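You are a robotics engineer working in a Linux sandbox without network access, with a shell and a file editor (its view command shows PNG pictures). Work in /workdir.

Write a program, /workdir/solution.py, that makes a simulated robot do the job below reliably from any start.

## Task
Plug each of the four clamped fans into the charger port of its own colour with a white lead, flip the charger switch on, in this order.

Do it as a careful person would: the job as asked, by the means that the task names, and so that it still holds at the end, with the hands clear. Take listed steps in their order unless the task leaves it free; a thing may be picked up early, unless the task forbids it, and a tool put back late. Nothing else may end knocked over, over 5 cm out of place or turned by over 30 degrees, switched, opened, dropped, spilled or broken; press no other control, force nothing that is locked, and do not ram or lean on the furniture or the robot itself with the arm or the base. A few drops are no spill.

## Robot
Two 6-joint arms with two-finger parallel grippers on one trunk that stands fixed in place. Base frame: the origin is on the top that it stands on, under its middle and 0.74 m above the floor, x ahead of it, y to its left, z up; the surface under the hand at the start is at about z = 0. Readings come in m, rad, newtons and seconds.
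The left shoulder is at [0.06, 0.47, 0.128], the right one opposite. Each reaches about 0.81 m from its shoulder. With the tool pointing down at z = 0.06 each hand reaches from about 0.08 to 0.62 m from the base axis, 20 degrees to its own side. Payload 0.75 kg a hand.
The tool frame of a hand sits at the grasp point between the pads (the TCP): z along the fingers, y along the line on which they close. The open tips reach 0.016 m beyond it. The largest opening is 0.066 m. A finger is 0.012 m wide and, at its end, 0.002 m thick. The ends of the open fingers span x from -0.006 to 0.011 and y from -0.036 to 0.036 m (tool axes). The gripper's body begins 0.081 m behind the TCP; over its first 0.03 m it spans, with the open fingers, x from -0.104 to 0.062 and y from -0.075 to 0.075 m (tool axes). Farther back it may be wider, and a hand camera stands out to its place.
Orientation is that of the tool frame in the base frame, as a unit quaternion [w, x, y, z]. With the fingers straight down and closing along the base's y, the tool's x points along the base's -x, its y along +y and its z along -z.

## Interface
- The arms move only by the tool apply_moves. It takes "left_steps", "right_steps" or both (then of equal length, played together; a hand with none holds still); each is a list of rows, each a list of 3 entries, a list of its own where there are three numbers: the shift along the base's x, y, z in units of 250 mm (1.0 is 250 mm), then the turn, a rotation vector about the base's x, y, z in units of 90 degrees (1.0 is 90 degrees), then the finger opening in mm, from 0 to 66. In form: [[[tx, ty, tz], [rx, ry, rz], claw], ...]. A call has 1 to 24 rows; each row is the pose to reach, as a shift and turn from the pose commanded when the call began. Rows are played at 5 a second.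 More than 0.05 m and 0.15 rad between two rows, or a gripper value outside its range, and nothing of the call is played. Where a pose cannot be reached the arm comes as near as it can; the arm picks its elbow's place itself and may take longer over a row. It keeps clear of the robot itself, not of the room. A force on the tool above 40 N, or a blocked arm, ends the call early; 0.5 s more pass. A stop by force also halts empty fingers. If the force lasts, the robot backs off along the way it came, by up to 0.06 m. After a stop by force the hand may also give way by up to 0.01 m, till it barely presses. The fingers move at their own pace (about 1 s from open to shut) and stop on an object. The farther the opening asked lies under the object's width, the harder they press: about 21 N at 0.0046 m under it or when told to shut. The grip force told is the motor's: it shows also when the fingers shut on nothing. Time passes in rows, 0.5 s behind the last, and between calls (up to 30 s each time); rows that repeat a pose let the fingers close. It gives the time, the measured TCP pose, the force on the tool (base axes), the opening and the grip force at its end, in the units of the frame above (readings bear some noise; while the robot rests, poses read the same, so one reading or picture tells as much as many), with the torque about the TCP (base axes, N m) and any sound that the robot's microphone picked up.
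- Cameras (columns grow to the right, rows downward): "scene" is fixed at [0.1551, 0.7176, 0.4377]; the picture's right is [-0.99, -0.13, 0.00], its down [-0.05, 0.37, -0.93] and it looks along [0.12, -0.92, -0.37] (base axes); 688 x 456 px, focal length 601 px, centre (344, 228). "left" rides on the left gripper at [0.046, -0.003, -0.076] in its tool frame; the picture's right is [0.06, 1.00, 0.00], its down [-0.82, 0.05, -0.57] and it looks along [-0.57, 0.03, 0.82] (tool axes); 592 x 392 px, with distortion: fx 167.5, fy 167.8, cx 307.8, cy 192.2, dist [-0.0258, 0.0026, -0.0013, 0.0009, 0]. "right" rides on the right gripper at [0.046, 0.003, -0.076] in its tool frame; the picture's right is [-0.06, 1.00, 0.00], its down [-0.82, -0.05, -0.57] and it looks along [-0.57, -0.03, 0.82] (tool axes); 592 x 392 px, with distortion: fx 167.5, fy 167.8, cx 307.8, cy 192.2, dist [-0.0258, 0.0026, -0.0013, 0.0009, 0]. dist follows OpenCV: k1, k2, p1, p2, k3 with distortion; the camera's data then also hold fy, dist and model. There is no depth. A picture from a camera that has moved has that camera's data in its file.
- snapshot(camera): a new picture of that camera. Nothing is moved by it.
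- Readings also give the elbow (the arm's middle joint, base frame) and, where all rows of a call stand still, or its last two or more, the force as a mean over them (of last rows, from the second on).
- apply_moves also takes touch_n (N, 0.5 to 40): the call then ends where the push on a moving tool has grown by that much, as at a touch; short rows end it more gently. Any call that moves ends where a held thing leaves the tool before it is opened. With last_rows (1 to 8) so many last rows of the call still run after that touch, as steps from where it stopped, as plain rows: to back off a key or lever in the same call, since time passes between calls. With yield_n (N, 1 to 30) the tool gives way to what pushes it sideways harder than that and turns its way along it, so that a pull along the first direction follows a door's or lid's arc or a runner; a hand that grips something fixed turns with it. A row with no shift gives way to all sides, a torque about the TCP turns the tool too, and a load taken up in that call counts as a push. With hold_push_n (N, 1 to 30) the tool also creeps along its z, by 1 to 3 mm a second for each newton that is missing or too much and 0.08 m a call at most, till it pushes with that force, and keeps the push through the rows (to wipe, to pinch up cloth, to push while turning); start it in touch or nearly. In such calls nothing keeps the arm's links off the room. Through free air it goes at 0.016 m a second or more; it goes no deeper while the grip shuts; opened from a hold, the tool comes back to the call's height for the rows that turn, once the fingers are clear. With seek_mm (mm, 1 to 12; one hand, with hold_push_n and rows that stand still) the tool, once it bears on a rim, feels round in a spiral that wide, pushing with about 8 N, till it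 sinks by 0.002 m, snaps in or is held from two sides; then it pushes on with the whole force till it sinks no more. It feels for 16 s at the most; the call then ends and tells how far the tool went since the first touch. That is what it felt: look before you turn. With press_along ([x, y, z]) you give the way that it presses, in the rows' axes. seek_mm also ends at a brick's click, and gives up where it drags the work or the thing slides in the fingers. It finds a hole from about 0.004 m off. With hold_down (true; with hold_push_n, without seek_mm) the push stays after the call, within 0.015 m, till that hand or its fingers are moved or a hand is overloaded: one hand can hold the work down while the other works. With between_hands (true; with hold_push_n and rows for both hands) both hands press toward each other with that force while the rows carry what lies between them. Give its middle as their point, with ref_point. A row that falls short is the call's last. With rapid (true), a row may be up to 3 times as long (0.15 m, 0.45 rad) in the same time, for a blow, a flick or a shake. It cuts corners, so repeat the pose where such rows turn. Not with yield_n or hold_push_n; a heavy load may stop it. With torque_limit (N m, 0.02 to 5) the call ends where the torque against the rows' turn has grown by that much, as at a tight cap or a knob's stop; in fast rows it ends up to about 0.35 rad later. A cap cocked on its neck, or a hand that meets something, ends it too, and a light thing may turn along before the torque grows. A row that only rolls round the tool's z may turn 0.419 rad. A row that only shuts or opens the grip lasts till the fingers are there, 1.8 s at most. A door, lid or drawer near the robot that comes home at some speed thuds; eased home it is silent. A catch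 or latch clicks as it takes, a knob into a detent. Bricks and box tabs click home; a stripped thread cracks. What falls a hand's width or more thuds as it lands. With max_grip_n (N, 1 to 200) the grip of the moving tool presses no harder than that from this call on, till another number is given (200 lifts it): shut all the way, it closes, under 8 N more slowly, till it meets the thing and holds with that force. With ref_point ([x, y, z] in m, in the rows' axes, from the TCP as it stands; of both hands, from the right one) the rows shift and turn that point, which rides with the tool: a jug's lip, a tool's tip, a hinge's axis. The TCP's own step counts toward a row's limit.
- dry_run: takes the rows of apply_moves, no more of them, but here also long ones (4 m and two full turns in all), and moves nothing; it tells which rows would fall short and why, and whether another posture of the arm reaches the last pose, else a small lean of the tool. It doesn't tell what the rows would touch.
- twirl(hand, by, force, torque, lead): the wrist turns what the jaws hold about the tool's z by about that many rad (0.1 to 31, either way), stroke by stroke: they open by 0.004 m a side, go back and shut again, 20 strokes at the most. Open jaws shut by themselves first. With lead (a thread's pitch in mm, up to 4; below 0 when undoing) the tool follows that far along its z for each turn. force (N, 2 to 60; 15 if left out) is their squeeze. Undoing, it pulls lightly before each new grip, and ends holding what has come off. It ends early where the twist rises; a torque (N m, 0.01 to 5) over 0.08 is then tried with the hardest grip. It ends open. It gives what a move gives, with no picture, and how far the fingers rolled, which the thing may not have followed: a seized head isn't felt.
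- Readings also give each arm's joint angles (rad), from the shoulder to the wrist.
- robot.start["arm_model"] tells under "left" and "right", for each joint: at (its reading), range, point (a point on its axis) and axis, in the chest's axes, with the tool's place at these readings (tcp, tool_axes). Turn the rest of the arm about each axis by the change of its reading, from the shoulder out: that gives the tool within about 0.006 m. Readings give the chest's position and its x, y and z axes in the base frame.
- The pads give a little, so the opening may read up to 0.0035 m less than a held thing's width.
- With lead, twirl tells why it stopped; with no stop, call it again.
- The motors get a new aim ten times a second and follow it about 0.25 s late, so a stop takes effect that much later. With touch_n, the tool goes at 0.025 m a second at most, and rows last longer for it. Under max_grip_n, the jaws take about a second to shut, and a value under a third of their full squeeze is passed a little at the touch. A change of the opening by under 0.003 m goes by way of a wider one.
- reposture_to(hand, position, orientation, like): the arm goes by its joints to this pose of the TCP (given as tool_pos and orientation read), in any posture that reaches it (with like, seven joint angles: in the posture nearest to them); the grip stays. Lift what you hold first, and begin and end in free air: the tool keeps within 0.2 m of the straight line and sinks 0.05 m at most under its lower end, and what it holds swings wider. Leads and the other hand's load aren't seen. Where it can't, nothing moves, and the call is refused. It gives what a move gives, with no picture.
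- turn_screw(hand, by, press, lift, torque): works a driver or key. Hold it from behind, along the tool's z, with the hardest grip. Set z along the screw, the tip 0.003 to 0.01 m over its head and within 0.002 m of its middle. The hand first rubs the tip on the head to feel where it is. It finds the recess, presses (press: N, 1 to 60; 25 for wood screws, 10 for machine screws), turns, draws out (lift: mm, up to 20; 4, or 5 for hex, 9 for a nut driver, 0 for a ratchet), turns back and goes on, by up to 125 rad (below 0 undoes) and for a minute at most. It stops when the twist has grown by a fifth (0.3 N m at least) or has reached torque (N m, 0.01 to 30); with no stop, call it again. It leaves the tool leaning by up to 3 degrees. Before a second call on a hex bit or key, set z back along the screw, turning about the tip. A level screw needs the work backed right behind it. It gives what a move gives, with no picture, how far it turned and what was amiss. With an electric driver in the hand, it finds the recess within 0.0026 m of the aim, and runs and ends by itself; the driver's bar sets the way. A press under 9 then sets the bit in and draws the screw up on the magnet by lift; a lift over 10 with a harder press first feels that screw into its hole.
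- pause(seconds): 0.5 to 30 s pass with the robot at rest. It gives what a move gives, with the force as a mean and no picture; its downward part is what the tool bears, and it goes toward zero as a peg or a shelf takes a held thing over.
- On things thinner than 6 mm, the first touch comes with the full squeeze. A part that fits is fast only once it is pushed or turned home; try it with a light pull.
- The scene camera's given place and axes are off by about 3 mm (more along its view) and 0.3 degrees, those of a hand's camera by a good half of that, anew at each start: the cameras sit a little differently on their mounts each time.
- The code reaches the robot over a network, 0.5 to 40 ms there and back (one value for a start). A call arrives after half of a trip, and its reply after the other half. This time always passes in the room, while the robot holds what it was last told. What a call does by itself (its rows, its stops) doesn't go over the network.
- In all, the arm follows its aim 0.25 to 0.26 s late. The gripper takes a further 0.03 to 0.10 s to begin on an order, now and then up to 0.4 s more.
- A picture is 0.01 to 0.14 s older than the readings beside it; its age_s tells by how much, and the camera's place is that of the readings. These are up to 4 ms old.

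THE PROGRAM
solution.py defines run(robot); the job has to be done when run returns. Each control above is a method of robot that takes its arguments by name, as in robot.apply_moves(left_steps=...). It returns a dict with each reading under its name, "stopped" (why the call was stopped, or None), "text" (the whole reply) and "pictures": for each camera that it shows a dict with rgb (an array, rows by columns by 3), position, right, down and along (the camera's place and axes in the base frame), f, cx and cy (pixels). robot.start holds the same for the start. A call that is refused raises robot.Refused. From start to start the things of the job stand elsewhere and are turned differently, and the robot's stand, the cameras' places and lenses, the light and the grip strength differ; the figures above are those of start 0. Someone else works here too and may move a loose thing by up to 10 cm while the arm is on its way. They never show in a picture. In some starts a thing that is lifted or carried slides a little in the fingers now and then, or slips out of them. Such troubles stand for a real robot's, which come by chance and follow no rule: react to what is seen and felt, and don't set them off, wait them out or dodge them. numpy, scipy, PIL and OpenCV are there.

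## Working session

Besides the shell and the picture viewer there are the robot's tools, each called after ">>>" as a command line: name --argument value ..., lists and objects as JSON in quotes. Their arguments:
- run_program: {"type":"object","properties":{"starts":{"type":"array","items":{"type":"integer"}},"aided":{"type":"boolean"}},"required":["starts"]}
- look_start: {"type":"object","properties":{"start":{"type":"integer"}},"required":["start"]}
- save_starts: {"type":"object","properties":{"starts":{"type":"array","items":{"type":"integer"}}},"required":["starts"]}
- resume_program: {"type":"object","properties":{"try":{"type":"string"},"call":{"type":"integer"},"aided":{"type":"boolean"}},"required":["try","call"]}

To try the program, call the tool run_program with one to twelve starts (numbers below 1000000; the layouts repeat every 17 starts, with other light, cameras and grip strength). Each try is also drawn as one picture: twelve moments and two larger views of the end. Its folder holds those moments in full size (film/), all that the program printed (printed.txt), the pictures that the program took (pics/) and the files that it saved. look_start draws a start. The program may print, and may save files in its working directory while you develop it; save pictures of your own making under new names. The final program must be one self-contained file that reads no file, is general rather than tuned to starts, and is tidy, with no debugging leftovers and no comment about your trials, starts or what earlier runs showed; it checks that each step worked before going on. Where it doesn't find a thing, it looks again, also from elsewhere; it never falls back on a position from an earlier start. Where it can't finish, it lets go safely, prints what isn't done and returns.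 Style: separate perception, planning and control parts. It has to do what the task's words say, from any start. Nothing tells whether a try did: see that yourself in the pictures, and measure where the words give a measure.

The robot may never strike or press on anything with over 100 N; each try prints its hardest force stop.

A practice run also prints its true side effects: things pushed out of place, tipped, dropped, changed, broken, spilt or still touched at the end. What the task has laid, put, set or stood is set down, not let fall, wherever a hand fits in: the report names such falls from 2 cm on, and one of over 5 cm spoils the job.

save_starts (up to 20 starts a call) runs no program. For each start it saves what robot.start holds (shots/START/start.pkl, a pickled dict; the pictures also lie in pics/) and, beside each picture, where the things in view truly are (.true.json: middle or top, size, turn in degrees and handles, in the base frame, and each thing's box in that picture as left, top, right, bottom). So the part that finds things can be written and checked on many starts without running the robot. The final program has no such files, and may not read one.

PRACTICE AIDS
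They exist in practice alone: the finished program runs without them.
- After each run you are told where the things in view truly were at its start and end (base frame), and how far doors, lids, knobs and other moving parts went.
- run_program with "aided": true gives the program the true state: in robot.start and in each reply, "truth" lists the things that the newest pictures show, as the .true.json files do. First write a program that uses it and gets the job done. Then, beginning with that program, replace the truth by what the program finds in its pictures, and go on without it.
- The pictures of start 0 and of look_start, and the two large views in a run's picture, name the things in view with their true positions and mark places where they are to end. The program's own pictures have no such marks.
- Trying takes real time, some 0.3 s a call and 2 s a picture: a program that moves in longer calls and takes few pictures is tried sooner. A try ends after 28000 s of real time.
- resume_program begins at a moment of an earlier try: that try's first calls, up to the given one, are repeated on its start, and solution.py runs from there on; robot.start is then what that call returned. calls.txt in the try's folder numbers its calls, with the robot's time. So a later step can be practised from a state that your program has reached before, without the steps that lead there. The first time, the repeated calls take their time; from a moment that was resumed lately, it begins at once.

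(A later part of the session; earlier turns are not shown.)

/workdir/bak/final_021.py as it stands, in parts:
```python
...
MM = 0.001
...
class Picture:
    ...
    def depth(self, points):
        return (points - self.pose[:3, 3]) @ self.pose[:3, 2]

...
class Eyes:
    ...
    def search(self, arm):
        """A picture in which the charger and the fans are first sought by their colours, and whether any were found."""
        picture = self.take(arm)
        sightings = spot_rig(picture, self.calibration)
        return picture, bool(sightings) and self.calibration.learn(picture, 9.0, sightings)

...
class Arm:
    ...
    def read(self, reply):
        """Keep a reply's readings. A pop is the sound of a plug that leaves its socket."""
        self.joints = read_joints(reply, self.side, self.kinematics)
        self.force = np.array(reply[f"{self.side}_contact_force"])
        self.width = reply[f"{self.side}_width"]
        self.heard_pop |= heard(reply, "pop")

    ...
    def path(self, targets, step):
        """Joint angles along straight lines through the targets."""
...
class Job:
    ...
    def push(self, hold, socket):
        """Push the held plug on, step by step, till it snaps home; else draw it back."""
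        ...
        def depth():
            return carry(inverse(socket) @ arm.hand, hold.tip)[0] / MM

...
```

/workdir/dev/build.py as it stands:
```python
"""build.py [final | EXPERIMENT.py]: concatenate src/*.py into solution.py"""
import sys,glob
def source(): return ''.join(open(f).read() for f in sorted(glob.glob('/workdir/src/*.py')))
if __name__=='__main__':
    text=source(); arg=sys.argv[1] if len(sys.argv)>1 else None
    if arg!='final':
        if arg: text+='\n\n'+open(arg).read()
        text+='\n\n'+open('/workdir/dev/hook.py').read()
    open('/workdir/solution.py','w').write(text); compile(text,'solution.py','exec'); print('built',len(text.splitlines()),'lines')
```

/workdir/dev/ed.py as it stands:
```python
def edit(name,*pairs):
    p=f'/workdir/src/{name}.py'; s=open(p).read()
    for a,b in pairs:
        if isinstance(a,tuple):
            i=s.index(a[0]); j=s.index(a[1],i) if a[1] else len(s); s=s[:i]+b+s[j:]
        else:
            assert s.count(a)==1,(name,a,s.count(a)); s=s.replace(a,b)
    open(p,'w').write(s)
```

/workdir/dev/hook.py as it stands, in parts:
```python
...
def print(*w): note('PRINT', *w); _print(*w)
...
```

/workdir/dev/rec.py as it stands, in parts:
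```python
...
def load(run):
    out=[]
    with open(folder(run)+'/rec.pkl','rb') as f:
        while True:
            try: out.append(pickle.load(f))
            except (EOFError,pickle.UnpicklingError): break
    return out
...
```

View /workdir/runs/022_start213/film.png

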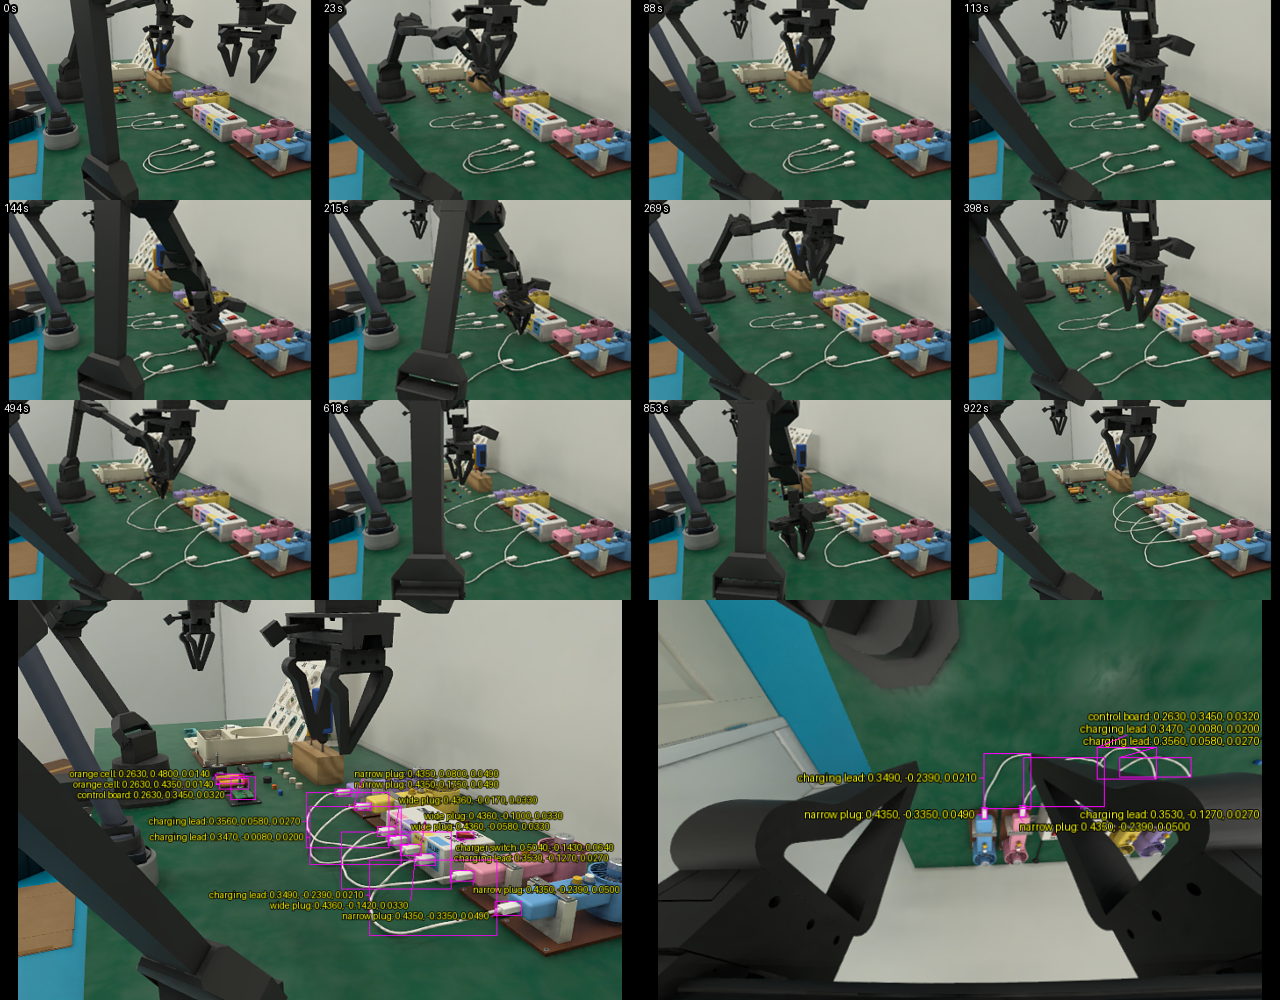

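```bash
cd /workdir; cmp solution.py bak/final_021.py && cat > solution.py <<'EOF'
def run(robot):
    print(robot.start["stopped"])
    print(robot.start["text"][:1200])
EOF
cat solution.py
```

```text
def run(robot):
    print(robot.start["stopped"])
    print(robot.start["text"][:1200])
```

>>> resume_program --try "021_start200" --call 187

```text
start 200: the program ran to its end; ended at 313 s after 0 calls; force stops 0; side effects: ch lead1 c is still touched; picture: runs/023_start200/film.png
truly, at the start (base frame, m): charging lead middle [0.219, 0.068, 0.002]; wide plug middle [0.323, 0.035, 0.005], turned -83.0 degrees; narrow plug middle [0.311, 0.125, 0.005], turned -83.0 degrees; charging lead middle [0.308, -0.096, 0.002]; wide plug middle [0.398, -0.156, 0.005], turned -99.0 degrees; narrow plug middle [0.412, -0.067, 0.005], turned -99.0 degrees; charging lead middle [0.29, -0.221, 0.002]; wide plug middle [0.398, -0.208, 0.005], turned -108.0 degrees; narrow plug middle [0.37, -0.293, 0.005], turned -108.0 degrees; charging lead middle [0.264, -0.476, 0.002]; wide plug middle [0.348, -0.407, 0.005], turned -75.0 degrees; narrow plug middle [0.37, -0.494, 0.005], turned -75.0 degrees; charger switch middle [0.503, -0.243, 0.064], turned to -0.0 degrees (shut 0.0, open 24.0); cross screwdriver middle [0.493, 0.426, 0.101], turned -90.0 degrees; electric cross screwdriver middle [0.492, 0.343, 0.159], turned -90.0 degrees; way bar (green end pushed in: it drives in; red: o middle [0.487, 0.343, 0.108], slid to 0.005 (shut -0.005, open 0.005)
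truly, at the end (base frame, m): charging lead middle [0.219, 0.068, 0.002]; wide plug middle [0.323, 0.035, 0.005], turned -83.0 degrees; narrow plug middle [0.311, 0.125, 0.005], turned -83.0 degrees; charging lead middle [0.289, -0.027, 0.015]; wide plug middle [0.288, -0.144, 0.005], turned -141.0 degrees; narrow plug middle [0.429, -0.016, 0.044], turned -91.0 degrees; charging lead middle [0.355, -0.229, 0.022]; wide plug middle [0.436, -0.116, 0.033], turned -90.0 degrees; narrow plug middle [0.435, -0.34, 0.049], turned -90.0 degrees; charging lead middle [0.264, -0.476, 0.002]; wide plug middle [0.348, -0.407, 0.005], turned -75.0 degrees; narrow plug middle [0.37, -0.494, 0.005], turned -75.0 degrees; charger switch middle [0.503, -0.243, 0.064], turned to -0.0 degrees (shut 0.0, open 24.0); orange cell middle [0.263, 0.38, 0.014], turned -90.0 degrees; orange cell middle [0.263, 0.335, 0.014], turned -90.0 degrees; blue key middle [0.353, 0.25, 0.006], turned -90.0 degrees
truly, parts that move: charger switch turns from 0 (shut) to 24 (open) degrees: -0 at the start, -0 to -0 on the way, -0 at the end; way bar (green end pushed in: it drives in; red: o slides from -5 (shut) to 5 (open) mm: 5 at the start, 5 to 5 on the way, 5 at the end
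None
time_s: 313.3
left_tool_pos: [0.191, 0.3523, 0.2867]
left_orientation: [-0.006, -0.024, 0.999, -0.045]
left_contact_force: [1.4, -0.1, 0.5]
left_ft_torque: [-0.02, 0.0, 0.06]
left_width: 0.0661
left_gripper_force: 0.0
left_joint angles: [0.642, -0.611, 0.0, 1.92, 0.079, 1.787, 0.707]
left_elbow: [-0.0379, 0.5458, 0.4095]
right_tool_pos: [0.4256, -0.0168, 0.0588]
right_orientation: [0.152, 0.006, 0.988, -0.024]
right_contact_force: [-29.3, -23.5, 4.0]
right_ft_torque: [-0.09, 0.04, -0.26]
right_width: 0.012
right_gripper_force: 29.0
right_joint angles: [0.988, 0.808, 0.0, 0.906, -0.291, 1.309, 1.059]
right_elbow: [0.2019, -0.2575, 0.2918]
right joints allow a turn about the tool's z of: [1.92, -4.014]
chest position: [-0.0001, 0.0001, 0.128]
chest axes: [[1.0, 0.0, 0.0001], [0.0, 1.0, 0.0], [-0.0001, 0.0, 1.0]]
```

>>> resume_program --try "021_start200" --call 188

```text
start 200: the program ran to its end; ended at 316 s after 0 calls; force stops 0; side effects: ch lead1 c is still touched; picture: runs/024_start200/film.png
truly, at the start (base frame, m): charging lead middle [0.219, 0.068, 0.002]; wide plug middle [0.323, 0.035, 0.005], turned -83.0 degrees; narrow plug middle [0.311, 0.125, 0.005], turned -83.0 degrees; charging lead middle [0.308, -0.096, 0.002]; wide plug middle [0.398, -0.156, 0.005], turned -99.0 degrees; narrow plug middle [0.412, -0.067, 0.005], turned -99.0 degrees; charging lead middle [0.29, -0.221, 0.002]; wide plug middle [0.398, -0.208, 0.005], turned -108.0 degrees; narrow plug middle [0.37, -0.293, 0.005], turned -108.0 degrees; charging lead middle [0.264, -0.476, 0.002]; wide plug middle [0.348, -0.407, 0.005], turned -75.0 degrees; narrow plug middle [0.37, -0.494, 0.005], turned -75.0 degrees; charger switch middle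 [0.503, -0.243, 0.064], turned to -0.0 degrees (shut 0.0, open 24.0); cross screwdriver middle [0.493, 0.426, 0.101], turned -90.0 degrees; electric cross screwdriver middle [0.492, 0.343, 0.159], turned -90.0 degrees; way bar (green end pushed in: it drives in; red: o middle [0.487, 0.343, 0.108], slid to 0.005 (shut -0.005, open 0.005)
truly, at the end (base frame, m): charging lead middle [0.219, 0.068, 0.002]; wide plug middle [0.323, 0.035, 0.005], turned -83.0 degrees; narrow plug middle [0.311, 0.125, 0.005], turned -83.0 degrees; charging lead middle [0.288, -0.027, 0.013]; wide plug middle [0.288, -0.144, 0.005], turned -141.0 degrees; narrow plug middle [0.425, -0.021, 0.04], turned -91.0 degrees; charging lead middle [0.355, -0.229, 0.022]; wide plug middle [0.436, -0.116, 0.033], turned -90.0 degrees; narrow plug middle [0.435, -0.34, 0.049], turned -90.0 degrees; charging lead middle [0.264, -0.476, 0.002]; wide plug middle [0.348, -0.407, 0.005], turned -75.0 degrees; narrow plug middle [0.37, -0.494, 0.005], turned -75.0 degrees; charger switch middle [0.503, -0.243, 0.064], turned to -0.0 degrees (shut 0.0, open 24.0); orange cell middle [0.263, 0.38, 0.014], turned -90.0 degrees; orange cell middle [0.263, 0.335, 0.014], turned -90.0 degrees; control board middle [0.263, 0.245, 0.032], turned -90.0 degrees
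truly, parts that move: charger switch turns from 0 (shut) to 24 (open) degrees: -0 at the start, -0 to -0 on the way, -0 at the end; way bar (green end pushed in: it drives in; red: o slides from -5 (shut) to 5 (open) mm: 5 at the start, 5 to 5 on the way, 5 at the end
None
time_s: 315.6
left_tool_pos: [0.191, 0.3523, 0.2868]
left_orientation: [-0.006, -0.024, 0.999, -0.045]
left_contact_force: [1.4, -0.1, 0.5]
left_ft_torque: [-0.02, 0.0, 0.06]
left_width: 0.0661
left_gripper_force: 0.0
left_joint angles: [0.642, -0.611, 0.0, 1.92, 0.079, 1.787, 0.707]
left_elbow: [-0.0379, 0.5458, 0.4095]
right_tool_pos: [0.4218, -0.0216, 0.054]
right_orientation: [0.17, 0.008, 0.985, -0.025]
right_contact_force: [7.0, 11.2, -1.1]
right_ft_torque: [-0.11, 0.14, -0.04]
right_width: 0.0119
right_gripper_force: 29.0
right_joint angles: [0.998, 0.77, 0.0, 1.004, -0.332, 1.241, 1.101]
right_elbow: [0.1959, -0.2615, 0.3018]
right joints allow a turn about the tool's z of: [1.92, -4.014]
chest position: [-0.0001, 0.0001, 0.128]
chest axes: [[1.0, 0.0, 0.0], [0.0, 1.0, 0.0], [0.0, 0.0, 1.0]]
```

```bash
cd /workdir; export OMP_NUM_THREADS=1 OPENBLAS_NUM_THREADS=1; cp bak/final_021.py solution.py; md5sum solution.py
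cat > dev/t_push.py <<'EOF'
"""forces during pushes"""
import sys,glob,re,numpy as np,pickle
sys.path.insert(0,'/workdir/dev')
import rec
rows=[]
for d in sorted(glob.glob('/workdir/runs/0[12]*_start*')):
    if not re.search(r'/0(15|16|17|18|19|20)_',d): continue
    try: R=rec.load(d); L=open(d+'/log.txt').read().splitlines()
    except FileNotFoundError: continue
    cur=None; kind=None
    for l in L:
        w=l.split()
        if len(w)<2 or not w[0].isdigit(): continue
        n=int(w[0])
        if w[1]=='STEP': kind=w[2]+' '+w[3]
        if w[1]=='aim':
            nm,kw,r=R[n]; side='left' if 'left_steps' in kw else 'right'
            cur=dict(run=d[-12:],n=n,kind=kind,side=side,f0=np.array(r[f'{side}_contact_force']),p0=np.array(r[f'{side}_tool_pos']),steps=[],ok=False); rows.append(cur)
        if w[1]=='push' and cur is not None:
            r=R[n][2]; snap=w[5]=='True'
            cur['steps'].append((float(w[2]),float(w[3]),float(w[4]),np.array(r[f'{side}_contact_force'])-cur['f0'],(np.array(r[f'{side}_tool_pos'])-cur['p0'])*1000,snap,cur['ok'],np.linalg.norm(r[f'{side}_contact_force'])))
            cur['ok']|=snap
pickle.dump(rows,open('/tmp/push.pkl','wb'))
EOF
python3 dev/t_push.py; python3 - <<'EOF'
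import pickle,numpy as np
np.set_printoptions(suppress=True,linewidth=220)
rows=pickle.load(open('/tmp/push.pkl','rb'))
ok=[r for r in rows if r['ok']]; bad=[r for r in rows if not r['ok'] and r['steps']]
print(len(ok),len(bad))
pc=[5,50,90,95,99,100]
for nm,rs in (('ok',ok),('bad',bad)):
    pre=[[s for s in r['steps'] if not s[5] and not s[6]] for r in rs]
    pre=[p for p in pre if p]
    print(nm,'side force before snap',np.percentile([max(np.hypot(*s[3][1:]) for s in p) for p in pre],pc).round(1))
    print(nm,'ahead force before snap',np.percentile([max(s[2] for s in p) for p in pre],pc).round(1))
    print(nm,'total change before snap',np.percentile([max(np.linalg.norm(s[3]) for s in p) for p in pre],pc).round(1))
    print(nm,'side drift',np.percentile([max(np.hypot(*s[4][1:]) for s in p) for p in pre],pc).round(1))
    print(nm,'total any',np.percentile([max(s[7] for s in r['steps']) for r in rs],pc).round(1))
    print(nm,'last travel',np.percentile([p[-1][0] for p in pre],pc))
def show(r): print(r['run'],r['n'],r['kind'],r['side'],r['ok'],' | '.join(f"{s[0]:.0f} d{s[1]} f{s[2]:.0f} s{np.hypot(*s[3][1:]):.0f}{'*' if s[5] else ''}" for s in r['steps']))
for r in sorted(bad,key=lambda r:-max(s[7] for s in r['steps']))[:8]: show(r)
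for r in sorted(ok,key=lambda r:-max([np.linalg.norm(s[3]) for s in r['steps'] if not s[5] and not s[6]] or [0]))[:10]: show(r)
EOF
```

```text
79521b069cb909de2a3249dad36b48d1  solution.py
407 86
ok side force before snap [ 3.9  7.3 15.8 21.3 27.  32.3]
ok ahead force before snap [ 6.3  9.9 17.9 21.5 24.9 26.6]
ok total change before snap [ 7.9 12.3 23.4 30.2 36.5 39.3]
ok side drift [0.6 1.4 2.2 2.5 3.  5. ]
ok total any [19.3 26.2 31.7 33.8 36.2 37.5]
ok last travel [ 7. 13. 16. 16. 19. 22.]
bad side force before snap [ 4.8 11.1 19.5 22.  29.8 32.2]
bad ahead force before snap [14.2 17.6 23.4 25.6 30.5 31.8]
bad total change before snap [16.  20.8 29.2 31.9 39.5 45.1]
bad side drift [ 1.5  4.6  6.9  8.7 14.  14.9]
bad total any [17.7 26.7 31.9 34.1 35.7 39.4]
bad last travel [10.  13.  20.5 22.  31.  31. ]
s/015_start6 719 pink wide right False 4 d1.0 f6 s14 | 7 d4.0 f7 s14 | 10 d5.6 f11 s19 | 13 d5.4 f15 s21 | 16 d5.3 f19 s23 | 19 d5.2 f24 s26 | 22 d5.2 f25 s28 | 25 d5.7 f32 s32
/016_start21 118 pink wide right False 4 d0.6 f0 s1 | 7 d1.3 f4 s5 | 10 d1.5 f7 s8 | 13 d1.5 f13 s11 | 16 d1.3 f12 s8 | 19 d0.8 f10 s10 | 22 d1.4 f18 s12
s/015_start9 217 purple wide right False 4 d0.8 f1 s1 | 7 d1.0 f8 s5 | 10 d1.0 f8 s5 | 13 d0.8 f19 s15
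020_start114 132 pink wide right False 4 d1.1 f2 s2 | 7 d1.3 f5 s4 | 10 d1.5 f6 s7 | 13 d1.6 f16 s13
/015_start15 278 purple wide right False 4 d0.3 f2 s2 | 7 d0.3 f4 s1 | 10 d0.4 f9 s2 | 13 d0.4 f11 s6 | 16 d0.6 f20 s14
/015_start19 299 yellow narrow left False 4 d0.1 f1 s2 | 7 d0.5 f5 s1 | 10 d0.6 f8 s3 | 13 d0.6 f11 s6 | 16 d0.7 f19 s12
019_start104 247 pink wide right False 4 d-0.3 f2 s2 | 7 d0.7 f5 s3 | 10 d0.7 f7 s5 | 13 d0.6 f10 s6 | 16 d0.7 f5 s5 | 19 d0.9 f19 s13
/016_start18 264 yellow narrow left False 4 d0.6 f-0 s2 | 7 d1.6 f2 s2 | 10 d2.3 f7 s4 | 13 d2.5 f14 s10 | 16 d2.6 f19 s14
019_start104 261 pink wide right True 4 d0.8 f20 s24 | 7 d2.6 f15 s18 | 10 d3.8 f21 s26 | 13 d4.8 f24 s30 | 16 d5.2 f26 s29 | 19 d8.6 f23 s28*
/015_start25 132 pink wide right True 4 d0.3 f12 s26 | 7 d1.9 f12 s24 | 10 d3.5 f18 s32 | 13 d4.0 f16 s28 | 16 d5.0 f18 s26 | 19 d6.9 f21 s32 | 22 d9.5 f22 s32*
020_start111 413 pink wide right True 4 d1.0 f15 s23 | 7 d2.2 f19 s25 | 10 d3.8 f19 s25 | 13 d5.1 f23 s30 | 16 d9.1 f24 s31*
/016_start21 462 purple wide left True 4 d1.2 f12 s22 | 7 d2.9 f14 s23 | 10 d3.9 f20 s29 | 13 d5.6 f22 s31 | 16 d6.4 f21 s29 | 19 d10.2 f19 s21*
020_start111 373 purple wide right True 4 d1.1 f16 s21 | 7 d2.5 f19 s20 | 10 d4.2 f16 s18 | 13 d4.9 f18 s19 | 16 d7.2 f25 s26 | 19 d9.0 f29 s28*
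019_start105 348 purple wide right True 4 d1.3 f20 s20 | 7 d2.4 f20 s20 | 10 d3.4 f19 s19 | 13 d4.8 f24 s22 | 16 d6.9 f25 s26 | 19 d8.5 f33 s30*
/015_start22 86 pink wide right True 4 d0.8 f16 s21 | 7 d2.2 f16 s19 | 10 d3.1 f20 s23 | 13 d4.6 f21 s25 | 16 d5.5 f23 s27 | 19 d9.6 f24 s27*
020_start118 191 pink wide right True 4 d0.8 f14 s18 | 7 d1.8 f18 s22 | 10 d2.6 f19 s23 | 13 d4.0 f20 s22 | 16 d5.9 f22 s26 | 19 d9.0 f27 s32*
/015_start15 199 pink wide right True 4 d0.7 f14 s20 | 7 d0.9 f17 s22 | 10 d2.7 f19 s23 | 13 d3.9 f21 s25 | 16 d4.7 f20 s22 | 19 d7.1 f22 s26 | 22 d9.3 f27 s32*
/015_start11 85 yellow narrow left True 4 d0.2 f15 s15 | 7 d2.1 f18 s18 | 10 d4.0 f22 s19 | 13 d4.3 f25 s23 | 16 d7.2 f19 s17*
```

```bash
cd /workdir; python3 - <<'EOF'
import pickle,numpy as np
np.set_printoptions(suppress=True,linewidth=220)
rows=pickle.load(open('/tmp/push.pkl','rb'))
ok=[r for r in rows if r['ok']]; bad=[r for r in rows if not r['ok'] and r['steps']]
pc=[50,90,95,100]
for thr in (3.0,3.5,4.0,5.0,99):
    lost=sum(any(np.hypot(*s[4][1:])>thr for s in r['steps'] if not s[5] and not s[6]) for r in ok)
    mx=[];ch=[];dr=[];tv=[]
    for r in bad:
        st=[]
        for s in r['steps']:
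            st.append(s)
            if np.hypot(*s[4][1:])>thr: break
        mx.append(max(s[7] for s in st)); ch.append(max(np.linalg.norm(s[3]) for s in st)); dr.append(np.hypot(*st[-1][4][1:])); tv.append(st[-1][0])
    print(thr,'good pushes cut',lost,'missed: force',np.percentile(mx,pc).round(1),'change',np.percentile(ch,pc).round(1),'drift',np.percentile(dr,pc).round(1),'travel',np.percentile(tv,pc))
for r in ok:
    if any(np.hypot(*s[4][1:])>3 for s in r['steps'] if not s[5] and not s[6]):
        print(r['run'],r['n'],r['kind'],r['side'],' | '.join(f"{s[0]:.0f} d{s[1]} f{s[2]:.0f} y{s[4][1]:.1f} z{s[4][2]:.1f}{'*' if s[5] else ''}" for s in r['steps']))
print()
for r in sorted(bad,key=lambda r:-np.hypot(*r['steps'][-1][4][1:]))[:6]:
    print(r['run'],r['n'],r['kind'],r['side'],' | '.join(f"{s[0]:.0f} d{s[1]} f{s[2]:.0f} y{s[4][1]:.1f} z{s[4][2]:.1f}" for s in r['steps']))
EOF
```

```text
3.0 good pushes cut 5 missed: force [19.6 29.  30.9 34.7] change [16.1 25.8 29.1 32.6] drift [3.3 4.4 4.6 5.9] travel [10. 13. 16. 16.]
3.5 good pushes cut 1 missed: force [21.4 29.9 31.3 34.7] change [18.3 26.7 29.8 32.6] drift [3.8 4.8 5.2 5.9] travel [13. 16. 16. 19.]
4.0 good pushes cut 1 missed: force [23.  30.1 31.3 34.7] change [18.8 27.  30.  32.6] drift [4.2 5.1 5.7 6.9] travel [13. 16. 16. 19.]
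5.0 good pushes cut 1 missed: force [25.4 31.4 32.5 35.1] change [20.7 27.8 30.8 38.6] drift [4.6 5.9 6.3 6.9] travel [13. 16. 19. 22.]
99 good pushes cut 0 missed: force [26.7 31.9 34.1 39.4] change [20.8 29.2 31.9 45.1] drift [ 4.6  6.9  8.7 14.9] travel [13.  20.5 22.  31. ]
/015_start19 189 blue narrow right 4 d3.3 f0 y0.3 z-0.3 | 7 d6.7 f-1 y-0.7 z-0.8 | 10 d10.5 f7 y1.3 z0.4 | 13 d10.3 f5 y1.0 z-0.4 | 16 d12.8 f10 y0.3 z-1.4 | 19 d14.0 f12 y0.1 z-3.2 | 22 d15.7 f14 y0.1 z-3.5* | 22 d16.6 f23 y0.1 z-4.9
/015_start25 132 pink wide right 4 d0.3 f12 y-0.5 z1.6 | 7 d1.9 f12 y0.8 z1.9 | 10 d3.5 f18 y2.4 z1.9 | 13 d4.0 f16 y2.1 z2.1 | 16 d5.0 f18 y2.3 z2.0 | 19 d6.9 f21 y2.3 z1.8 | 22 d9.5 f22 y2.5 z1.8*
/017_start53 92 yellow narrow left 4 d0.3 f7 y-2.3 z2.3 | 7 d1.9 f13 y-4.3 z2.6 | 10 d2.6 f19 y-4.1 z2.5 | 13 d4.8 f14 y-3.8 z2.6 | 16 d6.3 f20 y-4.1 z2.8*
/018_start68 567 purple wide right 4 d0.5 f5 y-3.0 z-0.1 | 7 d0.6 f8 y-2.1 z-0.8 | 10 d3.0 f8 y-0.3 z-0.2 | 13 d4.9 f3 y0.4 z0.0 | 16 d5.1 f13 y0.5 z0.2 | 19 d7.7 f13 y0.5 z0.0 | 22 d9.6 f13 y0.6 z0.2* | 22 d9.7 f20 y0.9 z0.4
019_start104 91 yellow narrow left 4 d1.1 f5 y-2.4 z0.2 | 7 d1.3 f9 y-2.8 z0.3 | 10 d2.4 f17 y-3.1 z-0.8 | 13 d7.2 f14 y-1.8 z-1.0* | 13 d7.4 f22 y-2.0 z-1.0

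/018_start72 189 pink wide right 4 d-0.8 f-1 y-4.0 z-4.4 | 7 d0.7 f-5 y-2.5 z-1.8 | 10 d0.9 f-1 y-0.4 z-2.5 | 13 d1.0 f2 y0.5 z-2.9 | 16 d0.9 f10 y2.7 z-3.9 | 19 d0.8 f10 y2.8 z-5.2 | 22 d0.9 f5 y5.2 z-6.1 | 25 d0.7 f13 y5.9 z-9.5 | 28 d0.8 f14 y6.7 z-10.5 | 31 d1.0 f10 y8.3 z-12.4
s/015_start6 817 blue narrow right 4 d0.1 f7 y0.9 z-1.8 | 7 d3.5 f6 y-0.7 z-2.0 | 10 d5.8 f7 y0.3 z-2.8 | 13 d7.6 f12 y0.8 z-3.1 | 16 d8.9 f15 y1.0 z-4.2 | 19 d10.2 f18 y1.2 z-6.6 | 22 d11.6 f19 y1.4 z-8.8 | 25 d12.3 f22 y1.4 z-9.8 | 28 d14.9 f22 y1.0 z-13.4 | 31 d15.3 f24 y0.9 z-13.8
/018_start75 342 pink wide right 4 d1.2 f0 y1.6 z-0.3 | 7 d1.3 f3 y2.0 z-0.6 | 10 d1.1 f1 y2.7 z-1.0 | 13 d1.0 f1 y4.3 z-2.1 | 16 d0.9 f10 y4.5 z-2.8 | 19 d0.8 f4 y8.7 z-4.4 | 22 d0.8 f6 y10.4 z-2.1 | 25 d0.9 f14 y13.3 z-2.5
020_start115 177 yellow narrow right 4 d0.3 f0 y-1.5 z-1.1 | 7 d1.5 f4 y-1.7 z-2.3 | 10 d1.7 f7 y-0.8 z-3.1 | 13 d1.7 f1 y-0.3 z-3.6 | 16 d1.7 f5 y2.5 z-4.9 | 19 d1.6 f8 y3.8 z-6.0 | 22 d1.7 f16 y5.9 z-7.8
s/015_start6 719 pink wide right 4 d1.0 f6 y0.4 z-0.5 | 7 d4.0 f7 y0.6 z-1.0 | 10 d5.6 f11 y1.0 z-2.0 | 13 d5.4 f15 y1.1 z-3.3 | 16 d5.3 f19 y2.7 z-3.6 | 19 d5.2 f24 y3.1 z-4.0 | 22 d5.2 f25 y3.1 z-5.7 | 25 d5.7 f32 y3.4 z-8.2
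019_start102 241 pink wide right 4 d-0.5 f4 y1.5 z-2.1 | 7 d-0.3 f4 y2.3 z-3.6 | 10 d-0.2 f7 y3.2 z-3.7 | 13 d-0.2 f9 y4.5 z-4.5 | 16 d-0.5 f10 y4.7 z-5.1 | 19 d-0.3 f13 y5.4 z-5.6 | 22 d-0.3 f16 y5.8 z-5.9
```

```bash
cd /workdir; export OMP_NUM_THREADS=1 OPENBLAS_NUM_THREADS=1
python3 - <<'EOF'
import sys; sys.path.insert(0,'/workdir/dev')
from ed import edit
edit('80_job',
('''        """Push the held plug on, step by step, till it snaps home; else draw it back."""''',
 '''        """Push the held plug on, step by step, till it snaps home; draw it back if it sticks or slides aside."""'''),
('''            if reply["stopped"] or lag > 7.0 and force > (26 if depth() > 3.2 else 14):
''','''            stuck = lag > 7.0 and force > (26 if depth() > 3.2 else 14)
            aside = np.linalg.norm(np.cross((arm.hand - hand)[:3, 3], way))
            if reply["stopped"] or stuck or aside > 4 * MM:
'''))
EOF
python3 dev/build.py final; python3 dev/lint.py; diff bak/final_021.py solution.py; cp -r src bak/src_025; cp solution.py bak/final_025.py; md5sum solution.py
python3 -c "print([(s, s%17) for s in range(510000,510017)])"
```

```text
built 2293 lines
unused local edges eye 252
long lines [] trailing ws []
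2138c2138
<         """Push the held plug on, step by step, till it snaps home; else draw it back."""
---
>         """Push the held plug on, step by step, till it snaps home; draw it back if it sticks or slides aside."""
2152c2152,2154
<             if reply["stopped"] or lag > 7.0 and force > (26 if depth() > 3.2 else 14):
---
>             stuck = lag > 7.0 and force > (26 if depth() > 3.2 else 14)
>             aside = np.linalg.norm(np.cross((arm.hand - hand)[:3, 3], way))
>             if reply["stopped"] or stuck or aside > 4 * MM:
62f5a8e031270ddbcbdb2bfad52eed60  solution.py
[(510000, 0), (510001, 1), (510002, 2), (510003, 3), (510004, 4), (510005, 5), (510006, 6), (510007, 7), (510008, 8), (510009, 9), (510010, 10), (510011, 11), (510012, 12), (510013, 13), (510014, 14), (510015, 15), (510016, 16)]
```

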